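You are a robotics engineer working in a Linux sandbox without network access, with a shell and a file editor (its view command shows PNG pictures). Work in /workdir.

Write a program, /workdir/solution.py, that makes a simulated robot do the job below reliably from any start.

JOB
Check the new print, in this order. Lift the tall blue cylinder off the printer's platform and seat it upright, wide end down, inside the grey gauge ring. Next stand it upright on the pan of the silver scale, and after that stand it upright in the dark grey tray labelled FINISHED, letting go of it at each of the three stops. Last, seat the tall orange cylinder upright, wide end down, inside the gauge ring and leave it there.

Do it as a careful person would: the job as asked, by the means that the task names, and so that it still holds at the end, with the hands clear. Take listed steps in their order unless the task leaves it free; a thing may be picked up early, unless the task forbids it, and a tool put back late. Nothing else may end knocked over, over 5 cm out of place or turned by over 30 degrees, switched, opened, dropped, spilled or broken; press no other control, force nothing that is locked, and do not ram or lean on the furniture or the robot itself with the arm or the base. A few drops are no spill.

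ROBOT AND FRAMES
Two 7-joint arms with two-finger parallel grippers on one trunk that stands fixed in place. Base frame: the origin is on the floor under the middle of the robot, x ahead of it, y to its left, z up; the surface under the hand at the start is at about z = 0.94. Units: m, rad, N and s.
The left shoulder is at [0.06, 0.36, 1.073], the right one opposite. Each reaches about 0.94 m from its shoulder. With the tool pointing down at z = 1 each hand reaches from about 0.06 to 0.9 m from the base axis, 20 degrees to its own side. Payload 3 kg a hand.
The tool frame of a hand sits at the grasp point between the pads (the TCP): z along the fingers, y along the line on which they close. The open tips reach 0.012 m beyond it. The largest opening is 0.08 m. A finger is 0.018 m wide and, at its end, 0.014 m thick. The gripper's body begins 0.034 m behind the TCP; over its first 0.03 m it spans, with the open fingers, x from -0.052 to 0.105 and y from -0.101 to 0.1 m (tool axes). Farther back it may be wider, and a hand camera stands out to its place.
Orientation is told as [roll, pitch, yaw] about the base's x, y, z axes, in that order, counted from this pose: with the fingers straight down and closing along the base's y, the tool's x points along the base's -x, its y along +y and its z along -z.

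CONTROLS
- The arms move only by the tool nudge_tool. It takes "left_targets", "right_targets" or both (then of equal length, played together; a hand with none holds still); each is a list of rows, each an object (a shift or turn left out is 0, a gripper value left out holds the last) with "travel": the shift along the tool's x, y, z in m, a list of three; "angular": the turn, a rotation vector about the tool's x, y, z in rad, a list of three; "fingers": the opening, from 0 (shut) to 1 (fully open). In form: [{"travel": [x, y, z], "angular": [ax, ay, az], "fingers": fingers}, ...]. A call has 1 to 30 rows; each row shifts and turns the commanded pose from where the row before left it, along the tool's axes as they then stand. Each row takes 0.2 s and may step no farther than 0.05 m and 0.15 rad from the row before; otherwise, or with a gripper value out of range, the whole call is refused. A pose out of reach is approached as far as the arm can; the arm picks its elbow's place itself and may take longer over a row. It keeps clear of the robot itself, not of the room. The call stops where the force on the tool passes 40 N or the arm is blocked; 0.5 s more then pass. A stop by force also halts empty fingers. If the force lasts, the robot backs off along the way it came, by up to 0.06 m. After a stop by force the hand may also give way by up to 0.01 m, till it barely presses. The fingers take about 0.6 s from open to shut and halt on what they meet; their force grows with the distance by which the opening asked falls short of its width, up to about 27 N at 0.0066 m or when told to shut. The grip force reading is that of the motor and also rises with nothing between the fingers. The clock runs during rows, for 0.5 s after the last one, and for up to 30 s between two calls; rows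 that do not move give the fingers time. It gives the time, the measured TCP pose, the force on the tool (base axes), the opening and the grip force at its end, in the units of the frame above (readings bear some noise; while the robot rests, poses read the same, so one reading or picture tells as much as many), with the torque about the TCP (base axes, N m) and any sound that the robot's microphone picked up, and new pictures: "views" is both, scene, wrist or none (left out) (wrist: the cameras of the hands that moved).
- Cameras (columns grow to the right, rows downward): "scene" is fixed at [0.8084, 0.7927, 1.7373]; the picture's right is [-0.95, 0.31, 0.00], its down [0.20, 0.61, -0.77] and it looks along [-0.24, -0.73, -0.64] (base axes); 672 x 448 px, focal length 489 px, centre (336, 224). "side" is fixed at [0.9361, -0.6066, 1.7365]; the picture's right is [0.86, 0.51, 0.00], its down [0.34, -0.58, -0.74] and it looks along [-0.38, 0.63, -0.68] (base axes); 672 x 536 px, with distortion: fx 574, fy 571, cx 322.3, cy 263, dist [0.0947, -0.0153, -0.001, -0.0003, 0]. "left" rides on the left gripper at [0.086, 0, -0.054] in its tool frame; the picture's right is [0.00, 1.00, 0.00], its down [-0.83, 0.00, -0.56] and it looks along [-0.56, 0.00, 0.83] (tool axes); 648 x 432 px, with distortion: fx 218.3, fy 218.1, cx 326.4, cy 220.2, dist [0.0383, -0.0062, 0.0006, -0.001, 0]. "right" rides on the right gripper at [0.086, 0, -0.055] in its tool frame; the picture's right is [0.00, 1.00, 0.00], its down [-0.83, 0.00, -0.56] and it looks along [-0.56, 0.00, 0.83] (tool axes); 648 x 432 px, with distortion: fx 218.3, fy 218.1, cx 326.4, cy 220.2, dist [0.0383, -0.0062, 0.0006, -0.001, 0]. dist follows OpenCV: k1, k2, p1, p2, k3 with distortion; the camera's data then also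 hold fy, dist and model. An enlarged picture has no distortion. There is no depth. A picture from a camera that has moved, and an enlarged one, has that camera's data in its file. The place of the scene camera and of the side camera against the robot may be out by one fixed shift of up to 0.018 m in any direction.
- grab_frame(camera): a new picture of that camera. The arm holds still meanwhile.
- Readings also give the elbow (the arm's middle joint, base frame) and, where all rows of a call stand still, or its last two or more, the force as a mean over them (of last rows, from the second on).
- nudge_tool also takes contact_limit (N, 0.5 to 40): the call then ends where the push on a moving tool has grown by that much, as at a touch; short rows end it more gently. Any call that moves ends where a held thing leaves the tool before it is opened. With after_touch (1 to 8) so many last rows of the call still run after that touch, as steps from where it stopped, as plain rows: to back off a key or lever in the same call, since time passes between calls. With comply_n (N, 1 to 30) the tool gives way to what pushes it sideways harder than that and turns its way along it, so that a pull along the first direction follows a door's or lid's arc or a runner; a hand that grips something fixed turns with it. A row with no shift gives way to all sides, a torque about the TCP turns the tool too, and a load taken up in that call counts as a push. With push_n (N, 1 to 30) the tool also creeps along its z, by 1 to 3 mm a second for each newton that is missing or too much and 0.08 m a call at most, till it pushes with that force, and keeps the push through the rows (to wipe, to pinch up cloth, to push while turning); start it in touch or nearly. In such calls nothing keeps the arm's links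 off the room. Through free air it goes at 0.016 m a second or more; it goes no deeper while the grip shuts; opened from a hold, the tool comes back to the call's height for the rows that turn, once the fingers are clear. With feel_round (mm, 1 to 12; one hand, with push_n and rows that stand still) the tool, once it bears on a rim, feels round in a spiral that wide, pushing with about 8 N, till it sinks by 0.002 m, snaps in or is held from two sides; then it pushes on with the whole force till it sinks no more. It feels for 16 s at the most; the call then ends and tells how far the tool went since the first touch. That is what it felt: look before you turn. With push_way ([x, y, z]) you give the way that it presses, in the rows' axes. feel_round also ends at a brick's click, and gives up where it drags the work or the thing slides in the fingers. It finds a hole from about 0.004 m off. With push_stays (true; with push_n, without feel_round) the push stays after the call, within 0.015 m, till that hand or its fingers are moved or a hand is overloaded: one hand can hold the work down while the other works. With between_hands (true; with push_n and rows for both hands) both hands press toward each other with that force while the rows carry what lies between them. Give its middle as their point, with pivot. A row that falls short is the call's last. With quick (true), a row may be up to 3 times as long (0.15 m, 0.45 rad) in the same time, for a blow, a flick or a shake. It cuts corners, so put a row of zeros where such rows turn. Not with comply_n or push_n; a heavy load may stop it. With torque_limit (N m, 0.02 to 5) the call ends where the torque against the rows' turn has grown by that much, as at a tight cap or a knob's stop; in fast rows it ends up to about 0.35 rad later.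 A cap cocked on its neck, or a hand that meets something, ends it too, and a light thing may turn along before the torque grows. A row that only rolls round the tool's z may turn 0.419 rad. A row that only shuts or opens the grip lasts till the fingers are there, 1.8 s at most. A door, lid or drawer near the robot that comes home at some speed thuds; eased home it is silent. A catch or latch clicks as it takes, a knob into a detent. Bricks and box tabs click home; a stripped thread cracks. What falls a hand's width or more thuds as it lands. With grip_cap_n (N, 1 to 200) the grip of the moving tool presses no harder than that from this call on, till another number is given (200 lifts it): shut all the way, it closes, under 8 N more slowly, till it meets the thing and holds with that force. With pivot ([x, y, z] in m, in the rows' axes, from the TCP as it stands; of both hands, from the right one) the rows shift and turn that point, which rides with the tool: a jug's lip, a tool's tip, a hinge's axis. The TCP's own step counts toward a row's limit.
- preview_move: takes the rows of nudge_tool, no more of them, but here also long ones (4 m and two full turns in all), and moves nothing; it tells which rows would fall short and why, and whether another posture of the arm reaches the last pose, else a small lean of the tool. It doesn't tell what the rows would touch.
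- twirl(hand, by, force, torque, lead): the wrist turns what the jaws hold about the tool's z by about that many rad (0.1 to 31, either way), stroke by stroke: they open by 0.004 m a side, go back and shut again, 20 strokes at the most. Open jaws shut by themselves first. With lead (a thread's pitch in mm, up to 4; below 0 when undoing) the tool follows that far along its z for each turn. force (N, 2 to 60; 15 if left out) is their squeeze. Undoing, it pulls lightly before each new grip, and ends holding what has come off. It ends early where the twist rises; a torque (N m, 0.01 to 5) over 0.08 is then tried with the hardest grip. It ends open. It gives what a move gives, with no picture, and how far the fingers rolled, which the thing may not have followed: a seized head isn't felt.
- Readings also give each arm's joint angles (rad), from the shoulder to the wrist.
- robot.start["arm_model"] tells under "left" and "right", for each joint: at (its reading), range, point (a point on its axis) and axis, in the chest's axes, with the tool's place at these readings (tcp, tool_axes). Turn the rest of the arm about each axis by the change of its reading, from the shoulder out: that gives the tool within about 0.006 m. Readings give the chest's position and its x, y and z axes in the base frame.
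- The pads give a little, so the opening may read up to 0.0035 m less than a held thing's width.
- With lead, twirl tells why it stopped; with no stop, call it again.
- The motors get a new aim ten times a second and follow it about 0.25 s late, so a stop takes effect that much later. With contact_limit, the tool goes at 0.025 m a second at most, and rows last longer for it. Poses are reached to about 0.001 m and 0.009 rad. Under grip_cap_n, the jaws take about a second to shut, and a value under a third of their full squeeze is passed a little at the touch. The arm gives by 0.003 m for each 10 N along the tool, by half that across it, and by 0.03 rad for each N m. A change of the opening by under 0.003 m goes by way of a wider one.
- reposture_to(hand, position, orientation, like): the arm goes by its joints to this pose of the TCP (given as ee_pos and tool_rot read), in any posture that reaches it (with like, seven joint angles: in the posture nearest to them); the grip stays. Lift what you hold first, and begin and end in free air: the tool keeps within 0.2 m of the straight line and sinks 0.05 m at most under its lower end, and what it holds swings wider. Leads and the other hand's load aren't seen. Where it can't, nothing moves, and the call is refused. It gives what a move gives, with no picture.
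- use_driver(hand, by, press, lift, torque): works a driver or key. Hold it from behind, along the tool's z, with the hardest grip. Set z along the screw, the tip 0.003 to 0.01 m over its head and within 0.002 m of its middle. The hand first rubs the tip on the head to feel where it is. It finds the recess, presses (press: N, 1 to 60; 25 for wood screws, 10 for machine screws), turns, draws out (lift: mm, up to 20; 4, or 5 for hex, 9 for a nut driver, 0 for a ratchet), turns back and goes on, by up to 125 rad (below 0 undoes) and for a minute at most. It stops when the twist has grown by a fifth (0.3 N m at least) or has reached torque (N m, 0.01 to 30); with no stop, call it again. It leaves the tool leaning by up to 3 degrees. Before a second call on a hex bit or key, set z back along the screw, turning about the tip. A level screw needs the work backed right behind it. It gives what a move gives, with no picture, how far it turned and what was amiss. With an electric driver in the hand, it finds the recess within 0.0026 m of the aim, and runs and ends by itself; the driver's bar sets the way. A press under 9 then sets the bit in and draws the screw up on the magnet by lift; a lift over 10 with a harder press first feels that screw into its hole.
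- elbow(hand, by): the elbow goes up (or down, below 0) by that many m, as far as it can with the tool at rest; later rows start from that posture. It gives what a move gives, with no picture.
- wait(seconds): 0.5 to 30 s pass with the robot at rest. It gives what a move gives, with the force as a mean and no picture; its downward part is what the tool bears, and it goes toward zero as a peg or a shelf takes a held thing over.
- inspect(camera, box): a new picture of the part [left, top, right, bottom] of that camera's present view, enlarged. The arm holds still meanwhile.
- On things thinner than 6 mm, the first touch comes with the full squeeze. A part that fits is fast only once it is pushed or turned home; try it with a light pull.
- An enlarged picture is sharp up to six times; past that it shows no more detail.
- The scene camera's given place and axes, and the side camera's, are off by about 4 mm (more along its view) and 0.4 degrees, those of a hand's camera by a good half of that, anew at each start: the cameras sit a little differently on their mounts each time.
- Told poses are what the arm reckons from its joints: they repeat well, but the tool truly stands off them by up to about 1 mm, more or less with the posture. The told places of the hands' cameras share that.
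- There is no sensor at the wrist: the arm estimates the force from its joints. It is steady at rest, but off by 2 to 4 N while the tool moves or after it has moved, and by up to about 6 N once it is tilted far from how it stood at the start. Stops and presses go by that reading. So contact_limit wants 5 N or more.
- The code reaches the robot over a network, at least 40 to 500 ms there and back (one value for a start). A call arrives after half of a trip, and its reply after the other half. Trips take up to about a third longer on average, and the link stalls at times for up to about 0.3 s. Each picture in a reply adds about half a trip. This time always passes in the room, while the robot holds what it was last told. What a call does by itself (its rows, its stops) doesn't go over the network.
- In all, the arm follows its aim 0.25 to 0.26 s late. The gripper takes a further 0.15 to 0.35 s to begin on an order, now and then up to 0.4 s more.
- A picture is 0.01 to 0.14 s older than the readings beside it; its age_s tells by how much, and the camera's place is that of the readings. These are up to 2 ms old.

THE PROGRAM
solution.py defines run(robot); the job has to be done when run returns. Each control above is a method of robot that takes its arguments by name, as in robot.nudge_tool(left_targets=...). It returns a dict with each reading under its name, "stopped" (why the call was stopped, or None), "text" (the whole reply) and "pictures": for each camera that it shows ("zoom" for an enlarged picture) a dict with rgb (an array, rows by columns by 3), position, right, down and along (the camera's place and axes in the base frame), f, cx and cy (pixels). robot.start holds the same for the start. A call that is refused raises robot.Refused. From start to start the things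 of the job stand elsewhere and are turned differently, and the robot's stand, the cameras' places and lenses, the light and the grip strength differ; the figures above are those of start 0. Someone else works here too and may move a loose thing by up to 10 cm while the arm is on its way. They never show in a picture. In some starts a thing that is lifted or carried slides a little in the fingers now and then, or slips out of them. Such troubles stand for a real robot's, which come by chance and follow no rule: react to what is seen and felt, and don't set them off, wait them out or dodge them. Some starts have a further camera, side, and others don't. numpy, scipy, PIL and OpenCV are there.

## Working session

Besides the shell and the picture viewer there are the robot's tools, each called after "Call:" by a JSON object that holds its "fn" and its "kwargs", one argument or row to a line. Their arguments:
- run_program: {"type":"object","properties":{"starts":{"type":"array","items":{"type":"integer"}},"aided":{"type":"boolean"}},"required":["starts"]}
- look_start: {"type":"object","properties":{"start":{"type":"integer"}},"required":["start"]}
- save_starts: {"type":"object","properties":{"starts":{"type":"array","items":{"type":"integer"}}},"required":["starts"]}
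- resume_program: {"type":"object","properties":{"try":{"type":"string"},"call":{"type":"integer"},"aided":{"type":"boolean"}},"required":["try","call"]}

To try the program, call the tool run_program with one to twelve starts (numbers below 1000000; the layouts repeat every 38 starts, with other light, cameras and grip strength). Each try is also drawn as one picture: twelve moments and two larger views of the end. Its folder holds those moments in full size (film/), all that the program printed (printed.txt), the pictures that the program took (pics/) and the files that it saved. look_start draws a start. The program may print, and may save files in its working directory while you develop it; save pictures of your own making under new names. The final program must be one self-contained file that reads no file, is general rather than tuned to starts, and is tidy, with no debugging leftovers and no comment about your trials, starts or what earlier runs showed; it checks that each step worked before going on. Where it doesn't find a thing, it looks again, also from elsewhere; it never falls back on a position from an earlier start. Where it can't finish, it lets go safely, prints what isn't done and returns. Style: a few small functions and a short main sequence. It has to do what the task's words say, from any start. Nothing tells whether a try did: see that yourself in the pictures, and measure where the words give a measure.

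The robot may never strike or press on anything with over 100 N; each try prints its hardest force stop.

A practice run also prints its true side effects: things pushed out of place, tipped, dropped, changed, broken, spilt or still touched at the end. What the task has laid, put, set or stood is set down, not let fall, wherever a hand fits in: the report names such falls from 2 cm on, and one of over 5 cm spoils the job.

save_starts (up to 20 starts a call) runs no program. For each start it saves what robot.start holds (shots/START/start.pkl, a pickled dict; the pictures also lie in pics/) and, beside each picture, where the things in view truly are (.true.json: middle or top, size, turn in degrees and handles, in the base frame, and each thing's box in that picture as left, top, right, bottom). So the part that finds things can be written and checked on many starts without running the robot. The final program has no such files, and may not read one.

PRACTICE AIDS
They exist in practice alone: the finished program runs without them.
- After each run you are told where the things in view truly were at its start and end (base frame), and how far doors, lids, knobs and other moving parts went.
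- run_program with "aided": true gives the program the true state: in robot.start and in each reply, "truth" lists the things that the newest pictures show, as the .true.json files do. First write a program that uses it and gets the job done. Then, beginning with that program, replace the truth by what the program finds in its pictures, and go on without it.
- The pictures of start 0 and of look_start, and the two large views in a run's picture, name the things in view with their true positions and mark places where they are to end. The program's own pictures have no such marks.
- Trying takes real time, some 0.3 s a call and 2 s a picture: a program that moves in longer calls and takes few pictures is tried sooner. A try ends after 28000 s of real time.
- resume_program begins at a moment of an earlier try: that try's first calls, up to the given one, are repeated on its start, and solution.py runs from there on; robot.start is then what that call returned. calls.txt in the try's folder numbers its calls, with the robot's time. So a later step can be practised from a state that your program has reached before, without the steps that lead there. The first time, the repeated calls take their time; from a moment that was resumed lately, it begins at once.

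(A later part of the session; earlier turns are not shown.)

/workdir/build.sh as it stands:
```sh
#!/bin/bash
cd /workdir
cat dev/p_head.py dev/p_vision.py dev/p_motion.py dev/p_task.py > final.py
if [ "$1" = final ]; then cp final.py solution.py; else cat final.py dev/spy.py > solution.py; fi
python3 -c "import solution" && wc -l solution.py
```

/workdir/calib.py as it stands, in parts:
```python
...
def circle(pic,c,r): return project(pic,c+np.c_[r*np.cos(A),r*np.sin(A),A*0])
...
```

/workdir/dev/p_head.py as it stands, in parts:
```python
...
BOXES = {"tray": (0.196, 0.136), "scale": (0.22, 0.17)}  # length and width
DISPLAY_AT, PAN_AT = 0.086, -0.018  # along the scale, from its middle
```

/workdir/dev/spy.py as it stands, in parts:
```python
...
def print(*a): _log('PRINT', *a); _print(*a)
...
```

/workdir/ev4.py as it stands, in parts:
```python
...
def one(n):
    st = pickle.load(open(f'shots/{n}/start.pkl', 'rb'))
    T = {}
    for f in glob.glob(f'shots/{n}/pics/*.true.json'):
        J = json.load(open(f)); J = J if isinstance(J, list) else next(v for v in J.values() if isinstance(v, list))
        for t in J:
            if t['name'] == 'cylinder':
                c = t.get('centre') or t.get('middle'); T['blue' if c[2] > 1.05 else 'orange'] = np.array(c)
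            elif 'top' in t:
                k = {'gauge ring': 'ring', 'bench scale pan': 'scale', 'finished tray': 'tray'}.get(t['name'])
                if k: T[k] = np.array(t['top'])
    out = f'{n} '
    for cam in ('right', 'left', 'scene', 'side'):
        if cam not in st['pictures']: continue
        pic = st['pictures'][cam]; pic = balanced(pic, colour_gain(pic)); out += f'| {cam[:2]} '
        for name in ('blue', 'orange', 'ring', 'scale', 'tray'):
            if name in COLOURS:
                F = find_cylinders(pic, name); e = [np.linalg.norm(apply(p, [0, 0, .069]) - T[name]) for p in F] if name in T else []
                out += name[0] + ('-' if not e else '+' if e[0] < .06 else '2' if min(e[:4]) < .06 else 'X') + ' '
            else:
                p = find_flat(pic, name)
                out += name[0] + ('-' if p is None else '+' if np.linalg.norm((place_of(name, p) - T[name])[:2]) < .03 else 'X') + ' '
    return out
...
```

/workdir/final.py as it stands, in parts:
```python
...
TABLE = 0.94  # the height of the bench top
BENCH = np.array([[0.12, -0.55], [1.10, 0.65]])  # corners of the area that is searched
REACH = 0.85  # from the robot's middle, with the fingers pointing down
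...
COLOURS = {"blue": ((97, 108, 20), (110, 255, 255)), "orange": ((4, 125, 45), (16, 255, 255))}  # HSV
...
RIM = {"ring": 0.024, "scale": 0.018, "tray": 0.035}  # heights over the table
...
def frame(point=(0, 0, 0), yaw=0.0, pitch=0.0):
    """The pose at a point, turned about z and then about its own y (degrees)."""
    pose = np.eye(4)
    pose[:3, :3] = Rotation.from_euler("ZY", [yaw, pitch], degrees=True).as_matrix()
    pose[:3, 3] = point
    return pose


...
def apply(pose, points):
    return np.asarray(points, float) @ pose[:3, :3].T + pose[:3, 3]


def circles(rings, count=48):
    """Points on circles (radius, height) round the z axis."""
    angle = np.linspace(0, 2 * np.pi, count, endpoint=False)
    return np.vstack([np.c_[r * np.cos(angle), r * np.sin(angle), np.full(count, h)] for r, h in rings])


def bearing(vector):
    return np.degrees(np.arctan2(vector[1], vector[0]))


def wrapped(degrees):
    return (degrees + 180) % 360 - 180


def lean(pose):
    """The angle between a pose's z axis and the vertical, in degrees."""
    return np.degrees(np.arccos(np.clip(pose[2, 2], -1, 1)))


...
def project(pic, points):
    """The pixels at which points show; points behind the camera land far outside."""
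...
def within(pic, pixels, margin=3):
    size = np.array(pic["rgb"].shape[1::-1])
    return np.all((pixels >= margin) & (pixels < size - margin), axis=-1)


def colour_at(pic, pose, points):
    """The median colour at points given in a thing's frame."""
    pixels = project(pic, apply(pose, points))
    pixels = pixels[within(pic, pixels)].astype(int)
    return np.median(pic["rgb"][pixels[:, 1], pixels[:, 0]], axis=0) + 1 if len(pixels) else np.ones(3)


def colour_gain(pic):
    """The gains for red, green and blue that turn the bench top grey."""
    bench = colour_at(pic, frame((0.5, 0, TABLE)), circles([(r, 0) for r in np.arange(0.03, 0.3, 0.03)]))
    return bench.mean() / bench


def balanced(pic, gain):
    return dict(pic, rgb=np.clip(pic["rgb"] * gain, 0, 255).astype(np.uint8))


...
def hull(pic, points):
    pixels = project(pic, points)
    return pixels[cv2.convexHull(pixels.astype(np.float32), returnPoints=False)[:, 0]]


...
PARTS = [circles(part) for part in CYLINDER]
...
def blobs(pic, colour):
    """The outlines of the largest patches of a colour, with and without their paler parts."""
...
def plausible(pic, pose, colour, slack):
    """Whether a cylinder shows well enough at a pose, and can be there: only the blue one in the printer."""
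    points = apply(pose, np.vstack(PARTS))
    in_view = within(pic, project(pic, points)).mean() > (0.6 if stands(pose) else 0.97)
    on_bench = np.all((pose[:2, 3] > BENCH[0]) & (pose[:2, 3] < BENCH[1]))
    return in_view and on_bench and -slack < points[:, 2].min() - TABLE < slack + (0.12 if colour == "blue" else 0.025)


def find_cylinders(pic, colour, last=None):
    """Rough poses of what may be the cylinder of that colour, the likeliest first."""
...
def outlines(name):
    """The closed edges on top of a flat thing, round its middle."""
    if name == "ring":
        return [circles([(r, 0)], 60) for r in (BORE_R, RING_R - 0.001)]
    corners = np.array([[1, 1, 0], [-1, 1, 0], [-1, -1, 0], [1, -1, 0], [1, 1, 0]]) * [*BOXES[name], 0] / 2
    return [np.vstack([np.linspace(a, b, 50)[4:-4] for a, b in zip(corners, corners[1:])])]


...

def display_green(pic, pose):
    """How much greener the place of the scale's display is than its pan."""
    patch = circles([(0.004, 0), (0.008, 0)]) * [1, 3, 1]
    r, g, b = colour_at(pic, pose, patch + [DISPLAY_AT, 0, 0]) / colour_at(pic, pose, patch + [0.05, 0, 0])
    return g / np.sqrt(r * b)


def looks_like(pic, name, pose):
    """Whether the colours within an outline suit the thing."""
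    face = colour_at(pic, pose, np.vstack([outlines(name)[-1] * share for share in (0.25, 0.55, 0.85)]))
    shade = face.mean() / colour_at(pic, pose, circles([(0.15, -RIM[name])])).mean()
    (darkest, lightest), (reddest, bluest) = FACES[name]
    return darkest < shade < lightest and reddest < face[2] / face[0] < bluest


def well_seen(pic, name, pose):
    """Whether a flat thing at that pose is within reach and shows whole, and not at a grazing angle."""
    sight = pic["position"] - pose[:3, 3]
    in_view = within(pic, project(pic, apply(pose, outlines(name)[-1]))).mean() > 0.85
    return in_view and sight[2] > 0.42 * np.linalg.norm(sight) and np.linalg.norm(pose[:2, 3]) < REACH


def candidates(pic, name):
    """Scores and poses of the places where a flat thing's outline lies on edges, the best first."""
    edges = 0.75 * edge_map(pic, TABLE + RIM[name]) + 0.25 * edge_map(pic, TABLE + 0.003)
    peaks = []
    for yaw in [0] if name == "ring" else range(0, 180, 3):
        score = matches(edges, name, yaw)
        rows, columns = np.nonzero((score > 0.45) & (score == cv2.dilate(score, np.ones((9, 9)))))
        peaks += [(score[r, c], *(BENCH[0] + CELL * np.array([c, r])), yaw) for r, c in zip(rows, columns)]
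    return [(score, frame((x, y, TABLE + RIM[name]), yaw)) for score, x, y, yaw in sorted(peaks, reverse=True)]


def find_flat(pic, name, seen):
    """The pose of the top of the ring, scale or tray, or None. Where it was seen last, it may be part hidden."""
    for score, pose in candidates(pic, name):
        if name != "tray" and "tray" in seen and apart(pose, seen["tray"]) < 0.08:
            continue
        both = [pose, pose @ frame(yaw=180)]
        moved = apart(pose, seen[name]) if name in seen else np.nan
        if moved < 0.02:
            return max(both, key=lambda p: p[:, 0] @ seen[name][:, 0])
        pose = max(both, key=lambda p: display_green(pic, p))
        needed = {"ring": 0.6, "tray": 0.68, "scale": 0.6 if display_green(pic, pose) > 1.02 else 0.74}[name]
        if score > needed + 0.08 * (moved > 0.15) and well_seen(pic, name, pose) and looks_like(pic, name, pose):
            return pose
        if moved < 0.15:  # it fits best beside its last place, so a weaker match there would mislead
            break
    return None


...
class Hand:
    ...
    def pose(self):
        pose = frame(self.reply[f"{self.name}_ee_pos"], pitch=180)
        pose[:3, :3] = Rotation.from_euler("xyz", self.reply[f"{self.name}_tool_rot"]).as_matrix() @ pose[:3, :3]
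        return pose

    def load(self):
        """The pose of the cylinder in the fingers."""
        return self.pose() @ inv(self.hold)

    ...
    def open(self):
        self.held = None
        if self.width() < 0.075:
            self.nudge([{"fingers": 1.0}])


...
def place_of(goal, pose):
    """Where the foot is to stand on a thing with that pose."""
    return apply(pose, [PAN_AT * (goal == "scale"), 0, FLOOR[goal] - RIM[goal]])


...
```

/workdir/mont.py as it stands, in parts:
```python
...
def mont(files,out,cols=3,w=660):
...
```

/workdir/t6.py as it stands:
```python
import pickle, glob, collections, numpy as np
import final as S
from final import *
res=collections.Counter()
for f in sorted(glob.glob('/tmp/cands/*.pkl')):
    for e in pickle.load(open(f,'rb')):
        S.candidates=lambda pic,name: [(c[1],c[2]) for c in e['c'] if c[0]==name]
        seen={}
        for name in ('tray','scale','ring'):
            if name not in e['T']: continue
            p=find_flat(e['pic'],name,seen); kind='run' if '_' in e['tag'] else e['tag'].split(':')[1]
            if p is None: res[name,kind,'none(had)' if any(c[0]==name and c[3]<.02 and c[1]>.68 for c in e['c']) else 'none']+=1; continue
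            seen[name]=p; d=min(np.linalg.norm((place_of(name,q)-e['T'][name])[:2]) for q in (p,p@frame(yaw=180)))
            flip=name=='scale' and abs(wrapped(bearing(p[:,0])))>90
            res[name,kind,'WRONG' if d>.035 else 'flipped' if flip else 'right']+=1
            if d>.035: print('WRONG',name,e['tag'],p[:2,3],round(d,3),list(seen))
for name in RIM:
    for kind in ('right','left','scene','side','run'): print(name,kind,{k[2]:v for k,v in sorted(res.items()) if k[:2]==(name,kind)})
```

View /workdir/mine/m1.png

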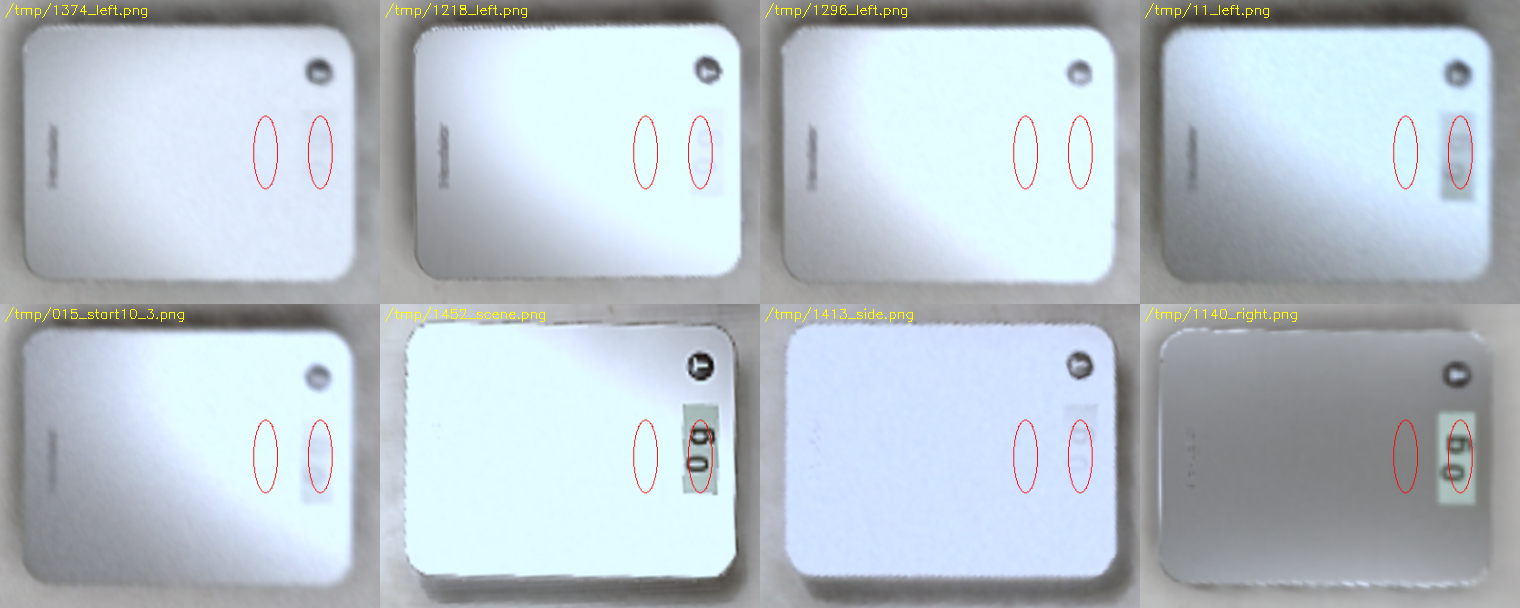

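```bash
cd /workdir && cat > t8.py <<'E'
import pickle, glob, numpy as np
from final import *
np.set_printoptions(precision=2,suppress=True,linewidth=180)
def pct(pic, pose, points, q):
    pixels = project(pic, apply(pose, points)); pixels = pixels[within(pic, pixels)].astype(int)
    return np.percentile(pic["rgb"][pixels[:, 1], pixels[:, 0]], q, axis=0) + 1 if len(pixels) else np.ones(3)
def v1(pic,pose):
    b=pose@frame((.086,.055,0))
    return pct(pic,b,circles([(r,0) for r in (.003,.006,.009,.012)]),20).mean()/pct(pic,b,circles([(.018,0)]),30).mean()
def v2(pic,pose):
    b=pose@frame((.086,.055,0))
    return colour_at(pic,b,circles([(.004,0),(.007,0)])).mean()/colour_at(pic,b,circles([(.017,0)])).mean()
A=[];B=[];tags=[];tb=[]
for f in sorted(glob.glob('/tmp/cands/*.pkl')):
    for e in pickle.load(open(f,'rb')):
        C=[c for c in e['c'] if c[0]=='scale']; pic=e['pic']
        T=[c for c in C if c[3]<.03 and c[1]>.6]
        if T:
            p=T[0][2]; p=p if abs(wrapped(bearing(p[:,0])))<90 else p@frame(yaw=180); q=p@frame(yaw=180)
            A.append([T[0][1],v1(pic,p),v1(pic,q),v2(pic,p),v2(pic,q),display_green(pic,p)]); tags.append(e['tag'])
        for c in C:
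            if c[3]>.09 and np.linalg.norm(c[2][:2,3]-e['T'].get('tray',np.zeros(3))[:2])>.08 and c[1]>.55:
                p=c[2];q=p@frame(yaw=180); print('F',e['tag'],np.array([c[1],min(v1(pic,p),v1(pic,q)),min(v2(pic,p),v2(pic,q))]),looks_like(pic,'scale',p))
A=np.array(A); P=[0,1,5,25,50,75,95,99,100]; S=np.array(['_' not in t for t in tags])
for nm,m in (('shots',S),('runs',~S)):
  for k,n in ((1,'v1'),(3,'v2')):
    print(nm,n,'true',np.percentile(A[m,k],P),'other end',np.percentile(A[m,k+1],P),'flips',(A[m,k]>A[m,k+1]).sum(),'of',m.sum(), 'pass .85',(A[m,k]<.85).mean().round(2))
print([(t,a.round(2).tolist()) for t,a in zip(tags,A) if a[1]>.88 or a[1]>a[2]][:20])
E
python3 t8.py
```

```text
F 020_start15:32 [0.56 0.36 0.24] True
F 020_start15:47 [0.56 0.81 0.65] False
F 10:side [0.63 0.78 0.93] False
F 10:side [0.61 0.46 0.93] False
F 1491:side [0.57 0.4  0.75] False
F 1530:scene [0.55 0.98 0.9 ] False
F 1569:scene [0.57 1.04 1.  ] True
F 1608:side [0.59 1.   1.  ] True
F 19:side [0.57 0.99 1.  ] True
F 2:right [0.58 0.55 1.  ] True
F 20:side [0.63 0.58 1.01] True
F 20:side [0.58 0.99 1.  ] True
F 23:side [0.57 1.03 1.01] False
F 5:scene [0.56 1.   0.95] True
shots v1 true [0.18 0.19 0.28 0.35 0.43 0.51 0.63 0.95 1.16] other end [0.94 0.98 0.99 1.   1.   1.01 1.03 1.05 1.09] flips 1 of 145 pass .85 0.98
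shots v2 true [0.29 0.31 0.35 0.48 0.57 0.66 0.93 1.   1.11] other end [0.87 0.98 0.99 1.   1.   1.   1.01 1.02 1.08] flips 3 of 145 pass .85 0.93
runs v1 true [0.19 0.27 0.31 0.44 0.54 0.62 0.71 0.98 1.03] other end [0.53 0.98 0.99 1.   1.   1.02 1.08 1.15 1.19] flips 2 of 159 pass .85 0.96
runs v2 true [0.23 0.31 0.4  0.59 0.67 0.75 0.9  1.01 1.03] other end [0.99 0.99 0.99 1.   1.   1.   1.02 1.09 1.25] flips 2 of 159 pass .85 0.89
[('015_start11:57', [0.79, 1.02, 1.01, 0.97, 1.0, 1.06]), ('015_start12:57', [0.72, 0.9, 1.01, 0.83, 1.0, 0.86]), ('015_start7:67', [0.62, 0.92, 1.18, 0.96, 1.01, 1.02]), ('032_start19:144', [0.69, 0.94, 1.05, 0.87, 1.02, 1.06]), ('033_start12:113', [0.71, 0.89, 0.99, 0.86, 1.0, 1.05]), ('033_start23:78', [0.6, 1.03, 0.99, 1.02, 0.99, 0.9]), ('1491:right', [0.66, 0.97, 0.99, 0.97, 1.0, 1.07]), ('26:scene', [0.71, 1.16, 0.94, 1.11, 1.0, 1.0]), ('4:right', [0.66, 0.92, 0.99, 0.94, 0.99, 1.06])]
```

```bash
cd /workdir && python3 - <<'E'
def sub(p, *pairs):
    s=open(p).read()
    for a,b in pairs:
        assert s.count(a)==1,(p,a,s.count(a))
        s=s.replace(a,b)
    open(p,'w').write(s)
p='dev/p_vision.py'; s=open(p).read()
old=s[s.index('def display_green('):s.index('def looks_like(')]
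sub(p,(old,'''def button_shade(pic, pose):
    """The brightness at the place of the scale's dark tare button, against that round it."""
    button, around = (colour_at(pic, pose @ frame(BUTTON_AT), circles(rings)).mean()
                      for rings in ([(0.004, 0), (0.007, 0)], [(0.017, 0)]))
    return button / around


'''),
('''    return darkest < shade < lightest and reddest < face[2] / face[0] < bluest
''','''    marked = name != "scale" or button_shade(pic, pose) < 0.88
    return marked and darkest < shade < lightest and reddest < face[2] / face[0] < bluest
'''),
('''        pose = max(both, key=lambda p: display_green(pic, p))
        needed = {"ring": 0.6, "tray": 0.68, "scale": 0.6 if display_green(pic, pose) > 1.02 else 0.74}[name]
        if score > needed + 0.08 * (moved > 0.15) and well_seen''','''        pose = min(both, key=lambda p: button_shade(pic, p))
        needed = (0.68 if name == "tray" else 0.6) + 0.08 * (moved > 0.15)
        if score > needed and well_seen'''))
sub('dev/p_head.py',('DISPLAY_AT, PAN_AT = 0.086, -0.018  # along the scale, from its middle','BUTTON_AT, PAN_AT = (0.086, 0.055, 0), -0.018  # from the scale\'s middle'))
E
./build.sh; awk 'length>120{print FNR": "length}' final.py; python3 t6.py
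```

```text
1054 solution.py
ring right {'none': 1, 'right': 47}
ring left {'right': 48}
ring scene {'none': 1, 'right': 47}
ring side {'right': 48}
ring run {'none': 141, 'none(had)': 7, 'right': 232}
scale right {'none': 18, 'right': 30}
scale left {'none': 26, 'right': 22}
scale scene {'none': 2, 'none(had)': 1, 'right': 45}
scale side {'none': 2, 'none(had)': 1, 'right': 45}
scale run {'none': 228, 'none(had)': 13, 'right': 139}
tray right {'none': 18, 'right': 30}
tray left {'right': 48}
tray scene {'none': 2, 'right': 46}
tray side {'none': 2, 'right': 46}
tray run {'none': 192, 'none(had)': 2, 'right': 186}
```

Call:
{"fn": "save_starts", "kwargs": {
  "starts": [3820,3859,3898,3937,3976,4015,4054,4093,4104,4143,4182,4221,4260,4299,4338,4377,4416,4455,4494,4533]
}}

```text
shots/3820: start.pkl, pics/000_scene.true.json, pics/000_right.true.json, pics/000_left.true.json, pics/000_side.true.json
shots/3859: start.pkl, pics/000_scene.true.json, pics/000_right.true.json, pics/000_left.true.json, pics/000_side.true.json
shots/3898: start.pkl, pics/000_scene.true.json, pics/000_right.true.json, pics/000_left.true.json, pics/000_side.true.json
shots/3937: start.pkl, pics/000_scene.true.json, pics/000_right.true.json, pics/000_left.true.json, pics/000_side.true.json
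shots/3976: start.pkl, pics/000_scene.true.json, pics/000_right.true.json, pics/000_left.true.json, pics/000_side.true.json
shots/4015: start.pkl, pics/000_scene.true.json, pics/000_right.true.json, pics/000_left.true.json, pics/000_side.true.json
shots/4054: start.pkl, pics/000_scene.true.json, pics/000_right.true.json, pics/000_left.true.json, pics/000_side.true.json
shots/4093: start.pkl, pics/000_scene.true.json, pics/000_right.true.json, pics/000_left.true.json, pics/000_side.true.json
shots/4104: start.pkl, pics/000_scene.true.json, pics/000_right.true.json, pics/000_left.true.json, pics/000_side.true.json
shots/4143: start.pkl, pics/000_scene.true.json, pics/000_right.true.json, pics/000_left.true.json, pics/000_side.true.json
shots/4182: start.pkl, pics/000_scene.true.json, pics/000_right.true.json, pics/000_left.true.json, pics/000_side.true.json
shots/4221: start.pkl, pics/000_scene.true.json, pics/000_right.true.json, pics/000_left.true.json, pics/000_side.true.json
shots/4260: start.pkl, pics/000_scene.true.json, pics/000_right.true.json, pics/000_left.true.json, pics/000_side.true.json
shots/4299: start.pkl, pics/000_scene.true.json, pics/000_right.true.json, pics/000_left.true.json, pics/000_side.true.json
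shots/4338: start.pkl, pics/000_scene.true.json, pics/000_right.true.json, pics/000_left.true.json, pics/000_side.true.json
shots/4377: start.pkl, pics/000_scene.true.json, pics/000_right.true.json, pics/000_left.true.json, pics/000_side.true.json
shots/4416: start.pkl, pics/000_scene.true.json, pics/000_right.true.json, pics/000_left.true.json, pics/000_side.true.json
shots/4455: start.pkl, pics/000_scene.true.json, pics/000_right.true.json, pics/000_left.true.json, pics/000_side.true.json
shots/4494: start.pkl, pics/000_scene.true.json, pics/000_right.true.json, pics/000_left.true.json, pics/000_side.true.json
shots/4533: start.pkl, pics/000_scene.true.json, pics/000_right.true.json, pics/000_left.true.json, pics/000_side.true.json
```

```bash
cd /workdir && python3 - <<'E'
s=open('ev4.py').read()
s=s.replace("out += f'| {cam[:2]} '","out += f'| {cam[:2]} '; seen = {}")
s=s.replace("('blue', 'orange', 'ring', 'scale', 'tray')","('blue', 'orange', 'tray', 'scale', 'ring')")
s=s.replace("p = find_flat(pic, name)\n","p = find_flat(pic, name, seen)\n                if p is not None: seen[name] = p\n")
s=s.replace("< .03 else 'X'","< .033 else 'X'")
open('ev4.py','w').write(s)
E
time python3 ev4.py $(ls shots | awk '$1>3000')
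```

```text
3820 | ri b+ oX t+ s- r+ | le b+ o- t+ s- r+ | sc bX o+ t+ s+ r+ | si b+ o+ t+ s+ r+ 
3859 | ri b+ o+ t- s+ r+ | le b- o+ t+ s+ r+ | sc bX o+ t+ s- r+ | si bX o+ t+ s- r+ 
3898 | ri b+ o+ t+ s+ r+ | le b+ o- t+ s- r+ | sc b+ oX t+ s+ r+ | si b2 oX t+ s- r- 
3937 | ri b+ oX t- s- r+ | le b+ o+ t+ s+ r+ | sc b+ oX t+ s+ r+ | si b+ oX t+ s+ r+ 
3976 | ri b+ o- t+ s- r+ | le b+ o+ t+ s- r+ | sc b+ o+ t+ s+ r+ | si b+ o2 t+ s+ r+ 
4015 | ri b+ o- t- s+ r+ | le b+ o- t+ s+ r+ | sc b+ o+ t+ s+ r+ | si bX o+ t+ s+ r+ 
4054 | ri b+ oX t- s- r+ | le b2 o- t+ s- r+ | sc b+ o+ t+ s+ r+ | si b- o2 t+ s+ r+ 
4093 | ri b+ o- t+ s- r+ | le b+ o- t+ s- r+ | sc bX o+ t+ s+ r+ | si b+ oX t+ s+ r+ 
4104 | ri b+ oX t- s+ r+ | le bX o+ t+ s+ r+ | sc b+ o+ t+ s+ r+ | si bX o+ t+ s+ r+ 
4143 | ri b+ oX t+ s- r+ | le b+ o- t- s- r+ | sc bX o+ t+ s+ r+ | si b- o- t+ s+ rX 
4182 | ri b+ oX t- s- r+ | le b- o- t+ s- r+ | sc b+ o+ t+ s+ r+ | si b+ o- t- s+ r+ 
4221 | ri b+ oX tX s- r+ | le b+ o- t+ s- r+ | sc b+ o+ t+ s+ r+ | si bX oX t+ s+ r+ 
4260 | ri b+ o- t+ s+ r+ | le b- o- t+ s+ r+ | sc b+ o+ t+ s+ r+ | si b+ o+ t+ s+ r+ 
4299 | ri b+ o- t+ s+ r+ | le b+ o- t+ s- r+ | sc b- oX t+ s+ r+ | si b+ o+ t+ s+ r+ 
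4338 | ri b+ o- t+ s+ r+ | le b+ o- t+ s+ r+ | sc b+ o+ t+ s+ r+ | si bX o+ t+ s+ r+ 
4377 | ri b+ o- t+ s+ r+ | le b- o- t+ s- r+ | sc bX o+ t+ s+ r+ | si bX o+ t+ s+ r+ 
4416 | ri bX o+ t+ s+ r+ | le b- o- t+ s+ r+ | sc bX o2 t+ s+ r+ | si b+ oX t+ s+ r+ 
4455 | ri b+ o+ t+ s+ r+ | le b+ oX t+ s- r+ | sc b+ o2 t+ s+ r+ | si b+ oX t+ s+ r+ 
4494 | ri b+ o+ t+ s+ r+ | le b+ o- t+ s- r+ | sc b+ o2 t+ s+ r+ | si b+ o+ t+ s+ r+ 
4533 | ri b+ oX t+ s- r+ | le bX o- t+ s+ r+ | sc b+ o2 t+ s+ r+ | si bX o+ t+ s+ r+ 
real	2m8.750s
user	4m6.558s
sys	0m4.658s
```

```bash
cd /workdir && cat > t9.py <<'E'
import pickle, sys, numpy as np, cv2, mont
from final import *
fs=[]
for a in sys.argv[1:]:
    n,cam,name=a.split(':')
    st = pickle.load(open(f'shots/{n}/start.pkl', 'rb')); pic=st['pictures'][cam]; pic=balanced(pic,colour_gain(pic)); img=pic['rgb'].copy()
    if name in COLOURS:
        for b in blobs(pic,name): cv2.polylines(img,[b],True,(255,0,0))
        for p in find_cylinders(pic,name)[:4]:
            print(a,p[:3,3].round(3),round(lean(p)))
            for part in PARTS: cv2.polylines(img,[hull(pic,apply(p,part)).astype(np.int32)],True,(0,255,0))
    else:
        p=find_flat(pic,name,{})
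        print(a,p[:3,3],[(round(float(s),2),q[:2,3].round(3).tolist(),round(bearing(q[:,0])),bool(well_seen(pic,name,q)),bool(looks_like(pic,name,q))) for s,q in candidates(pic,name)[:6]])
        for q in project(pic,apply(p,outlines(name)[0])).astype(int): cv2.circle(img,tuple(map(int,q)),1,(255,0,0),-1)
    fs.append(f'/tmp/{n}{cam}.png'); cv2.imwrite(fs[-1],img[...,::-1])
mont.mont(fs,'mine/m1.png',3,560)
E
python3 t9.py 4221:right:tray 4143:side:ring 4416:right:blue 4054:right:orange 4182:right:orange 4533:right:orange
```

```text
4221:right:tray [0.5775 0.105  0.975 ] [(0.75, [0.58, 0.14], 177, False, True), (0.73, [0.58, 0.137], 0, False, True), (0.7, [0.58, 0.14], 174, False, True), (0.7, [0.578, 0.105], 177, True, True), (0.69, [0.575, 0.105], 0, True, True), (0.69, [0.578, 0.135], 3, False, True)]
4143:side:ring [ 0.55   -0.0575  0.964 ] [(0.85, [0.535, -0.047], 0, True, False), (0.69, [0.55, -0.058], 0, True, True), (0.64, [0.71, 0.27], 0, True, False), (0.51, [0.612, 0.595], 0, False, False), (0.48, [0.385, 0.252], 0, True, False)]
4416:right:blue [ 1.059 -0.201  0.969] 0
4416:right:blue [ 0.988 -0.21   1.004] 0
4054:right:orange [1.088 0.465 0.984] 0
4182:right:orange [1.075 0.457 0.98 ] 0
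4533:right:orange [1.059 0.349 1.025] 0
```

View /workdir/mine/m1.png

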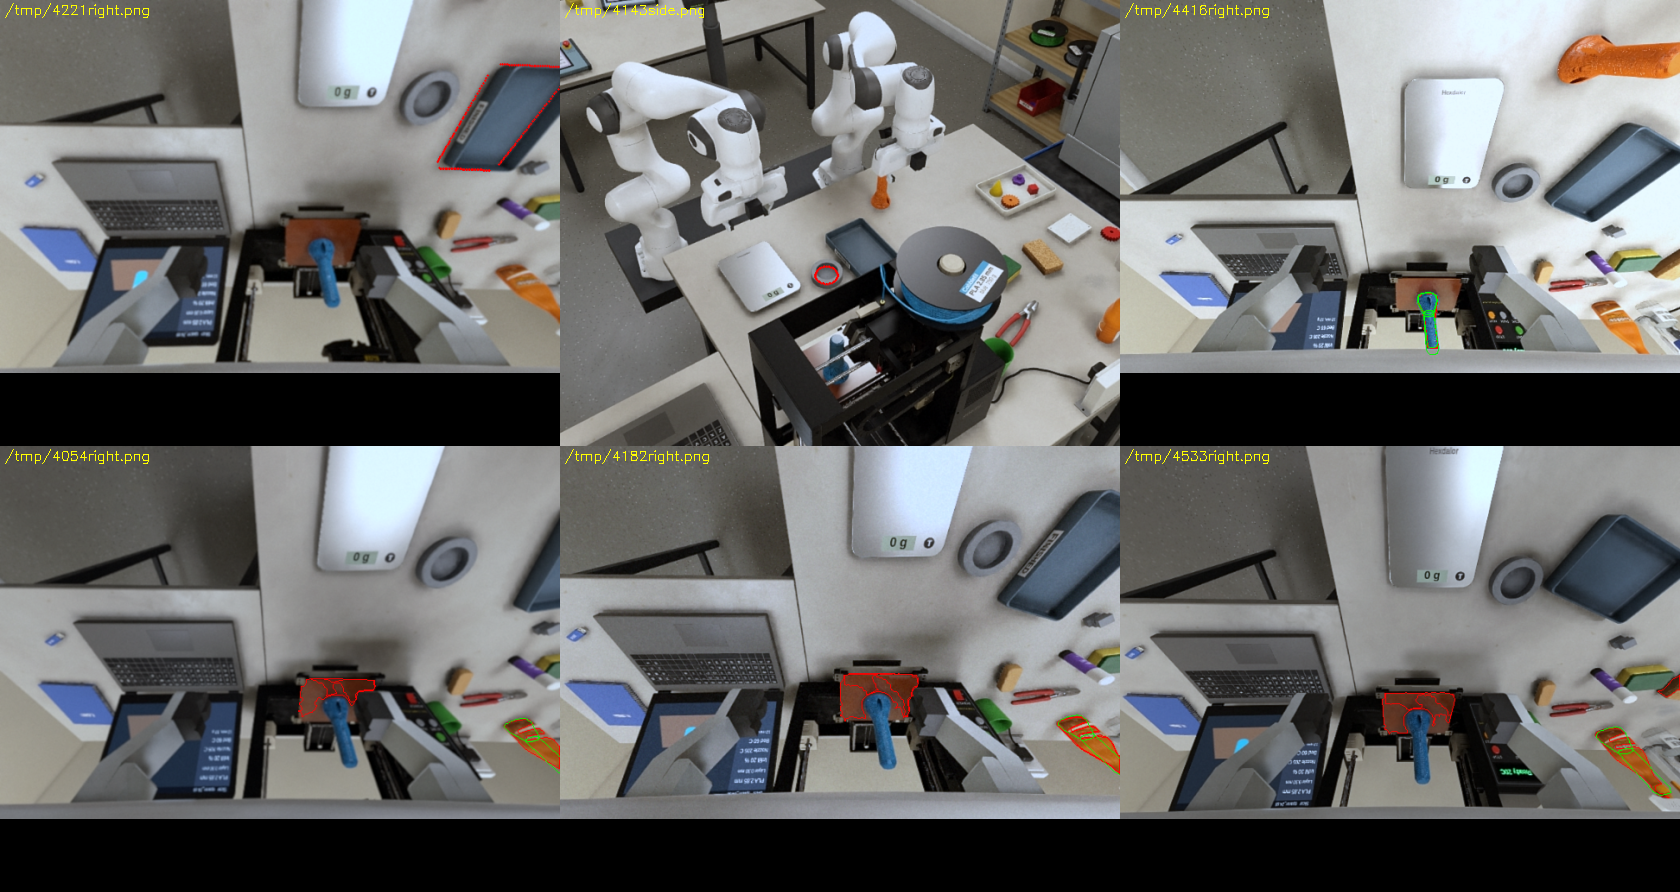

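```bash
cd /workdir && python3 - <<'E'
def sub(p, *pairs):
    s=open(p).read()
    for a,b in pairs:
        assert s.count(a)==1,(p,a,s.count(a))
        s=s.replace(a,b)
    open(p,'w').write(s)
sub('dev/p_vision.py',
('''    return [(score, frame((x, y, TABLE + RIM[name]), yaw)) for score, x, y, yaw in sorted(peaks, reverse=True)]
''','''    while peaks:
        score, x, y, yaw = max(peaks)
        yield score, frame((x, y, TABLE + RIM[name]), yaw)
        peaks = [peak for peak in peaks if np.hypot(peak[1] - x, peak[2] - y) > 0.11]
'''),
('''    """Scores and poses of the places where a flat thing's outline lies on edges, the best first."""
''','''    """Scores and poses where a flat thing's outline lies on edges better than nearby, the best first."""
'''),
('''        if moved < 0.15:  # it fits best beside its last place, so a weaker match there would mislead
            break
''',''),
('''    on_bench = np.all((pose[:2, 3] > BENCH[0]) & (pose[:2, 3] < BENCH[1]))
    return in_view and on_bench and -slack < points[:, 2].min() - TABLE < slack + (0.12 if colour == "blue" else 0.025)
''','''    highest, farthest = (0.12, np.inf) if colour == "blue" else (0.025, REACH + 0.1)
    on_bench = np.all((pose[:2, 3] > BENCH[0]) & (pose[:2, 3] < BENCH[1])) and np.linalg.norm(pose[:2, 3]) < farthest
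    return in_view and on_bench and -slack < points[:, 2].min() - TABLE < slack + highest
'''))
E
./build.sh; awk 'length>120{print FNR": "length}' final.py
cat > t10.py <<'E'
import pickle, glob, sys, collections, numpy as np, cv2
from multiprocessing import Pool
from final import *
cv2.setNumThreads(1)
def one(f):
    out=[]; T={}; seen={}
    for v in pickle.load(open(f,'rb')):
        for n in RIM:
            if n in v['truth']: T[n]=np.array(v['truth'][n]['top'])
        if v['kind']!='flat': continue
        n=v['name']
        if v['last'] is not None: seen[n]=v['last']
        else: seen.pop(n,None)
        p=find_flat(v['pic'],n,seen)
        if v['out'] is not None: seen[n]=v['out']
        k=lambda p:'none' if p is None else '?' if n not in T else 'ok' if np.linalg.norm((place_of(n,p)-T[n])[:2])<.025 else 'WRONG'
        out.append((n,k(v['out']),k(p),f[5:-9],v['call']))
    return out
if __name__=='__main__':
    with Pool(2) as p: R=sum(p.map(one,[f for f in sorted(glob.glob('runs/*/fits.pkl')) if f[5:8] in sys.argv[1:] and 'start20' not in f],1),[])
    print(sorted(collections.Counter(r[:3] for r in R).items())); print([r for r in R if r[2]=='WRONG' or r[1]=='ok' and r[2]=='none'])
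E
time python3 t10.py 015 032 033 034
```

```text
1056 solution.py
[(('ring', 'none', 'none'), 12), (('ring', 'ok', 'none'), 1), (('ring', 'ok', 'ok'), 155), (('scale', 'WRONG', 'ok'), 1), (('scale', 'none', 'none'), 6), (('scale', 'ok', 'ok'), 91), (('tray', 'none', 'none'), 14), (('tray', 'ok', 'ok'), 92)]
[('ring', 'ok', 'none', '033_start2', 22)]
real	2m15.945s
user	4m13.070s
sys	0m9.146s
```

Call:
{"fn": "run_program", "kwargs": {
  "starts": [1179,4416,4054,1608,1296,4221],
  "aided": true
}}

```text
start 1179: the program ran to its end; ended at 187 s after 125 calls; force stops 0; side effects: none; picture: runs/037_start1179/film.png
truly, at the start (base frame, m): cylinder middle [0.86, -0.217, 1.113], turned 90.0 degrees; gauge ring top [0.53, -0.03, 0.946], turned 90.0 degrees; bench scale pan top [0.412, -0.2, 0.958], turned 90.0 degrees; finished tray top [0.51, 0.107, 0.944], turned -180.0 degrees; cylinder middle [0.362, 0.288, 1.009], turned -69.0 degrees; bench scale tare button middle [0.516, -0.145, 0.959], slid to -0.0 (shut 0.0, open 0.002); print platform middle [0.86, -0.217, 1.036], slid to 0.0 (shut 0.0, open 0.16); bench scale middle [0.43, -0.2, 0.949], turned 90.0 degrees; print head middle [0.954, -0.173, 1.289], slid to -0.0 (shut -0.005, open 0.125); finished tray middle [0.51, 0.107, 0.957], turned -180.0 degrees; upright cable chain middle [0.929, -0.094, 1.155], slid to 0.0 (shut -0.002, open 0.168); gauge ring middle [0.53, -0.03, 0.952], turned 90.0 degrees; printer gantry middle [1.009, -0.206, 1.282], slid to 0.0 (shut 0.0, open 0.168)
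truly, at the end (base frame, m): cylinder middle [0.513, 0.103, 1.013], turned 126.0 degrees; gauge ring top [0.537, -0.022, 0.946], turned 91.0 degrees; bench scale pan top [0.412, -0.2, 0.958], turned 90.0 degrees; finished tray top [0.51, 0.107, 0.944], turned -180.0 degrees; cylinder middle [0.537, -0.022, 1.015], turned -78.0 degrees; cone middle [0.533, 0.635, 0.971], turned 136.0 degrees
truly, parts that move: bench scale tare button slides from 0 (shut) to 2 (open) mm: -0 at the start, -0 to -0 on the way, -0 at the end; print platform slides from 0 (shut) to 160 (open) mm: 0 at the start, 0 to 0 on the way, -0 at the end; print head slides from -5 (shut) to 125 (open) mm: -0 at the start, -0 to -0 on the way, -0 at the end; upright cable chain slides from -2 (shut) to 168 (open) mm: 0 at the start, 0 to 0.1 on the way, 0.1 at the end; printer gantry slides from 0 (shut) to 168 (open) mm: 0 at the start, 0 to 0.1 on the way, 0.1 at the end; printer stop key slides from 0 (shut) to 3 (open) mm: -0 at the start, -0 to -0 on the way, -0 at the end; printer heat key slides from 0 (shut) to 3 (open) mm: -0 at the start, -0 to -0 on the way, -0 at the end; printer park key slides from 0 (shut) to 3 (open) mm: -0 at the start, -0 to -0 on the way, -0 at the end

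start 4416: the program ran to its end; ended at 274 s after 143 calls; force stops 0; side effects: none; picture: runs/037_start4416/film.png
truly, at the start (base frame, m): cylinder middle [0.91, -0.217, 1.113], turned 90.0 degrees; gauge ring top [0.58, -0.03, 0.946], turned 90.0 degrees; bench scale pan top [0.462, -0.2, 0.958], turned 90.0 degrees; finished tray top [0.563, 0.156, 0.944], turned -24.0 degrees; cylinder middle [0.35, 0.0, 1.009], turned 75.0 degrees; bench scale middle [0.48, -0.2, 0.949], turned 90.0 degrees; finished tray middle [0.563, 0.156, 0.957], turned -24.0 degrees; bench scale tare button middle [0.566, -0.145, 0.959], slid to -0.0 (shut 0.0, open 0.002); gauge ring middle [0.58, -0.03, 0.952], turned 90.0 degrees; cube with shifted layers middle [0.731, 0.277, 0.952], turned 136.0 degrees
truly, at the end (base frame, m): cylinder middle [0.556, 0.146, 1.013], turned 135.0 degrees; gauge ring top [0.588, -0.021, 0.946], turned 89.0 degrees; bench scale pan top [0.462, -0.2, 0.958], turned 90.0 degrees; finished tray top [0.563, 0.156, 0.944], turned -24.0 degrees; cylinder middle [0.588, -0.021, 1.015], turned 52.0 degrees
truly, parts that move: bench scale tare button slides from 0 (shut) to 2 (open) mm: -0 at the start, -0 to -0 on the way, -0 at the end; print head slides from -5 (shut) to 125 (open) mm: -0 at the start, -0 to -0 on the way, -0 at the end; filament feed lever turns from 0 (shut) to 60 (open) degrees: -0 at the start, -0 to -0 on the way, -0 at the end; upright cable chain slides from -2 (shut) to 168 (open) mm: 0 at the start, 0 to 0.1 on the way, 0.1 at the end; print platform slides from 0 (shut) to 160 (open) mm: 0 at the start, 0 to 0 on the way, 0 at the end; printer gantry slides from 0 (shut) to 168 (open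) mm: 0 at the start, 0 to 0.1 on the way, 0.1 at the end; printer stop key slides from 0 (shut) to 3 (open) mm: -0 at the start, -0 to -0 on the way, -0 at the end; printer heat key slides from 0 (shut) to 3 (open) mm: -0 at the start, -0 to -0 on the way, -0 at the end
Setback: the orange cylinder slipped out of the fingers.

start 4054: the program ran to its end; ended at 168 s after 118 calls; force stops 0; side effects: none; picture: runs/037_start4054/film.png
truly, at the start (base frame, m): cylinder middle [0.91, -0.167, 1.113], turned 90.0 degrees; gauge ring top [0.58, 0.02, 0.946], turned 90.0 degrees; bench scale pan top [0.462, -0.15, 0.958], turned 90.0 degrees; finished tray top [0.57, 0.269, 0.944], turned 11.0 degrees; cylinder middle [0.302, -0.008, 1.009], turned 118.0 degrees; finished tray middle [0.57, 0.269, 0.957], turned 11.0 degrees; bench scale middle [0.48, -0.15, 0.949], turned 90.0 degrees; gauge ring middle [0.58, 0.02, 0.952], turned 90.0 degrees; bench scale tare button middle [0.566, -0.095, 0.959], slid to -0.0 (shut 0.0, open 0.002); cube with shifted layers middle [0.731, 0.327, 0.952], turned 136.0 degrees; glue stick cap middle [0.84, 0.335, 1.022], turned -100.0 degrees; printer print key middle [0.931, 0.064, 1.112], slid to -0.0 (shut 0.0, open 0.003); printer home key middle [0.931, 0.069, 1.078], slid to -0.0 (shut 0.0, open 0.003); printer stop key middle [0.931, 0.012, 1.112], slid to -0.0 (shut 0.0, open 0.003); filament feed lever middle [0.985, -0.146, 1.361], turned to -0.0 degrees (shut 0.0, open 60.0)
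truly, at the end (base frame, m): cylinder middle [0.564, 0.265, 1.013], turned 145.0 degrees; gauge ring top [0.586, 0.022, 0.946], turned 90.0 degrees; bench scale pan top [0.462, -0.15, 0.958], turned 90.0 degrees; finished tray top [0.57, 0.269, 0.944], turned 11.0 degrees; cylinder middle [0.586, 0.022, 1.015], turned 141.0 degrees
truly, parts that move: bench scale tare button slides from 0 (shut) to 2 (open) mm: -0 at the start, -0 to -0 on the way, -0 at the end; printer print key slides from 0 (shut) to 3 (open) mm: -0 at the start, -0 to -0 on the way, -0 at the end; printer home key slides from 0 (shut) to 3 (open) mm: -0 at the start, -0 to -0 on the way, -0 at the end; printer stop key slides from 0 (shut) to 3 (open) mm: -0 at the start, -0 to -0 on the way, -0 at the end; filament feed lever turns from 0 (shut) to 60 (open) degrees: -0 at the start, -0 to -0 on the way, -0 at the end; print head slides from -5 (shut) to 125 (open) mm: -0 at the start, -0 to -0 on the way, -0 at the end; print platform slides from 0 (shut) to 160 (open) mm: 0 at the start, 0 to 0 on the way, 0 at the end; upright cable chain slides from -2 (shut) to 168 (open) mm: 0 at the start, 0 to 0 on the way, 0 at the end

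start 1608: the program ran to its end; ended at 212 s after 125 calls; force stops 0; side effects: none; picture: runs/037_start1608/film.png
truly, at the start (base frame, m): cylinder middle [0.96, -0.217, 1.113], turned 90.0 degrees; gauge ring top [0.63, -0.03, 0.946], turned 90.0 degrees; bench scale pan top [0.512, -0.2, 0.958], turned 90.0 degrees; finished tray top [0.625, 0.25, 0.944], turned -64.0 degrees; cylinder middle [0.379, 0.144, 1.009], turned 102.0 degrees; finished tray middle [0.625, 0.25, 0.957], turned -64.0 degrees; cube with shifted layers middle [0.781, 0.277, 0.952], turned 136.0 degrees; glue stick cap middle [0.89, 0.285, 1.022], turned -100.0 degrees; glue stick middle [0.89, 0.285, 0.982], turned -100.0 degrees
truly, at the end (base frame, m): cylinder middle [0.627, 0.242, 1.013], turned 139.0 degrees; gauge ring top [0.643, -0.025, 0.946], turned 90.0 degrees; bench scale pan top [0.512, -0.2, 0.958], turned 90.0 degrees; finished tray top [0.625, 0.25, 0.944], turned -64.0 degrees; cylinder middle [0.644, -0.025, 1.015], turned 73.0 degrees
truly, parts that move: print head slides from -5 (shut) to 125 (open) mm: -0 at the start, -0 to -0 on the way, -0 at the end; filament feed lever turns from 0 (shut) to 60 (open) degrees: -0 at the start, -0 to -0 on the way, -0 at the end; print platform slides from 0 (shut) to 160 (open) mm: 0 at the start, 0 to 0 on the way, 0 at the end; upright cable chain slides from -2 (shut) to 168 (open) mm: 0 at the start, 0 to 0 on the way, 0 at the end; printer gantry slides from 0 (shut) to 168 (open) mm: 0 at the start, 0 to 0.1 on the way, 0.1 at the end; printer stop key slides from 0 (shut) to 3 (open) mm: -0 at the start, -0 to -0 on the way, -0 at the end; printer heat key slides from 0 (shut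) to 3 (open) mm: -0 at the start, -0 to -0 on the way, -0 at the end; printer park key slides from 0 (shut) to 3 (open) mm: -0 at the start, -0 to -0 on the way, -0 at the end

start 1296: the program ran to its end; ended at 167 s after 118 calls; force stops 0; side effects: none; picture: runs/037_start1296/film.png
truly, at the start (base frame, m): cylinder middle [0.91, -0.217, 1.113], turned 90.0 degrees; gauge ring top [0.58, -0.03, 0.946], turned 90.0 degrees; bench scale pan top [0.462, -0.2, 0.958], turned 90.0 degrees; finished tray top [0.627, 0.142, 0.944], turned -163.0 degrees; cylinder middle [0.277, 0.117, 1.009], turned -105.0 degrees; bench scale middle [0.48, -0.2, 0.949], turned 90.0 degrees; bench scale tare button middle [0.566, -0.145, 0.959], slid to -0.0 (shut 0.0, open 0.002); gauge ring middle [0.58, -0.03, 0.952], turned 90.0 degrees; print platform middle [0.91, -0.218, 1.036], slid to 0.0 (shut 0.0, open 0.16); finished tray middle [0.627, 0.142, 0.957], turned -163.0 degrees
truly, at the end (base frame, m): cylinder middle [0.627, 0.143, 1.013], turned 137.0 degrees; gauge ring top [0.59, -0.024, 0.946], turned 90.0 degrees; bench scale pan top [0.462, -0.2, 0.958], turned 90.0 degrees; finished tray top [0.627, 0.142, 0.944], turned -163.0 degrees; cylinder middle [0.59, -0.024, 1.015], turned -128.0 degrees
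truly, parts that move: bench scale tare button slides from 0 (shut) to 2 (open) mm: -0 at the start, -0 to -0 on the way, -0 at the end; print platform slides from 0 (shut) to 160 (open) mm: 0 at the start, 0 to 0 on the way, 0 at the end; print head slides from -5 (shut) to 125 (open) mm: -0 at the start, -0 to -0 on the way, -0 at the end; upright cable chain slides from -2 (shut) to 168 (open) mm: 0 at the start, 0 to 0 on the way, 0 at the end; printer gantry slides from 0 (shut) to 168 (open) mm: 0 at the start, 0 to 0.1 on the way, 0.1 at the end; printer stop key slides from 0 (shut) to 3 (open) mm: -0 at the start, -0 to -0 on the way, -0 at the end; printer heat key slides from 0 (shut) to 3 (open) mm: -0 at the start, -0 to -0 on the way, -0 at the end; printer park key slides from 0 (shut) to 3 (open) mm: -0 at the start, -0 to -0 on the way, -0 at the end

start 4221: the program ran to its end; ended at 283 s after 206 calls; force stops 0; side effects: blue cylinder tipped; shifted cube was pushed out of place; picture: runs/037_start4221/film.png
truly, at the start (base frame, m): cylinder middle [0.86, -0.217, 1.113], turned 90.0 degrees; gauge ring top [0.53, -0.03, 0.946], turned 90.0 degrees; bench scale pan top [0.412, -0.2, 0.958], turned 90.0 degrees; finished tray top [0.579, 0.143, 0.944], turned 177.0 degrees; cylinder middle [0.357, -0.005, 1.009], turned -108.0 degrees; finished tray middle [0.579, 0.143, 0.957], turned 177.0 degrees; bench scale tare button middle [0.516, -0.145, 0.959], slid to -0.0 (shut 0.0, open 0.002); bench scale middle [0.43, -0.2, 0.949], turned 90.0 degrees; filament feed lever middle [0.935, -0.196, 1.361], turned to -0.0 degrees (shut 0.0, open 60.0); glue stick cap middle [0.79, 0.285, 1.022], turned -100.0 degrees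; cube with shifted layers middle [0.681, 0.277, 0.952], turned 136.0 degrees; gauge ring middle [0.53, -0.03, 0.952], turned 90.0 degrees; print platform middle [0.86, -0.217, 1.036], slid to 0.0 (shut 0.0, open 0.16); print head middle [0.954, -0.173, 1.289], slid to -0.0 (shut -0.005, open 0.125); printer print key middle [0.881, 0.014, 1.112], slid to -0.0 (shut 0.0, open 0.003); glue stick middle [0.79, 0.285, 0.982], turned -100.0 degrees
truly, at the end (base frame, m): cylinder middle [0.731, 0.255, 0.964], turned -157.0 degrees; gauge ring top [0.53, -0.03, 0.946], turned 90.0 degrees; bench scale pan top [0.412, -0.2, 0.958], turned 90.0 degrees; finished tray top [0.579, 0.141, 0.944], turned 177.0 degrees; cylinder middle [0.357, -0.005, 1.009], turned -108.0 degrees
truly, parts that move: bench scale tare button slides from 0 (shut) to 2 (open) mm: -0 at the start, -0 to -0 on the way, -0 at the end; filament feed lever turns from 0 (shut) to 60 (open) degrees: -0 at the start, -0 to -0 on the way, -0 at the end; print platform slides from 0 (shut) to 160 (open) mm: 0 at the start, 0 to 0 on the way, 0 at the end; print head slides from -5 (shut) to 125 (open) mm: -0 at the start, -0 to -0 on the way, -0 at the end; printer print key slides from 0 (shut) to 3 (open) mm: -0 at the start, -0 to -0 on the way, -0 at the end; printer home key slides from 0 (shut) to 3 (open) mm: -0 at the start, -0 to -0 on the way, -0 at the end; upright cable chain slides from -2 (shut) to 168 (open) mm: 0 at the start, 0 to 0.1 on the way, 0.1 at the end; printer gantry slides from 0 (shut) to 168 (open) mm: 0 at the start, 0 to 0.1 on the way, 0.1 at the end
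Setback: the blue cylinder slipped out of the fingers.
Setback: the blue cylinder slipped out of the fingers.
Setback: the blue cylinder was lying and had to be turned first.
Setback: the blue cylinder slipped out of the fingers.
Setback: the fingers met something on the way to the blue cylinder.
Setback: the fingers met something on the way to the blue cylinder.
Setback: the fingers met something on the way to the blue cylinder.
Setback: the fingers met something on the way to the blue cylinder.
Setback: the fingers met something on the way to the blue cylinder.
Setback: the fingers met something on the way to the blue cylinder.
Setback: the fingers met something on the way to the blue cylinder.
Setback: the fingers met something on the way to the blue cylinder.
Not done: the blue cylinder to the ring.
Not done: the blue cylinder to the scale.
Not done: the blue cylinder to the tray.
Not done: the orange cylinder to the ring.
```

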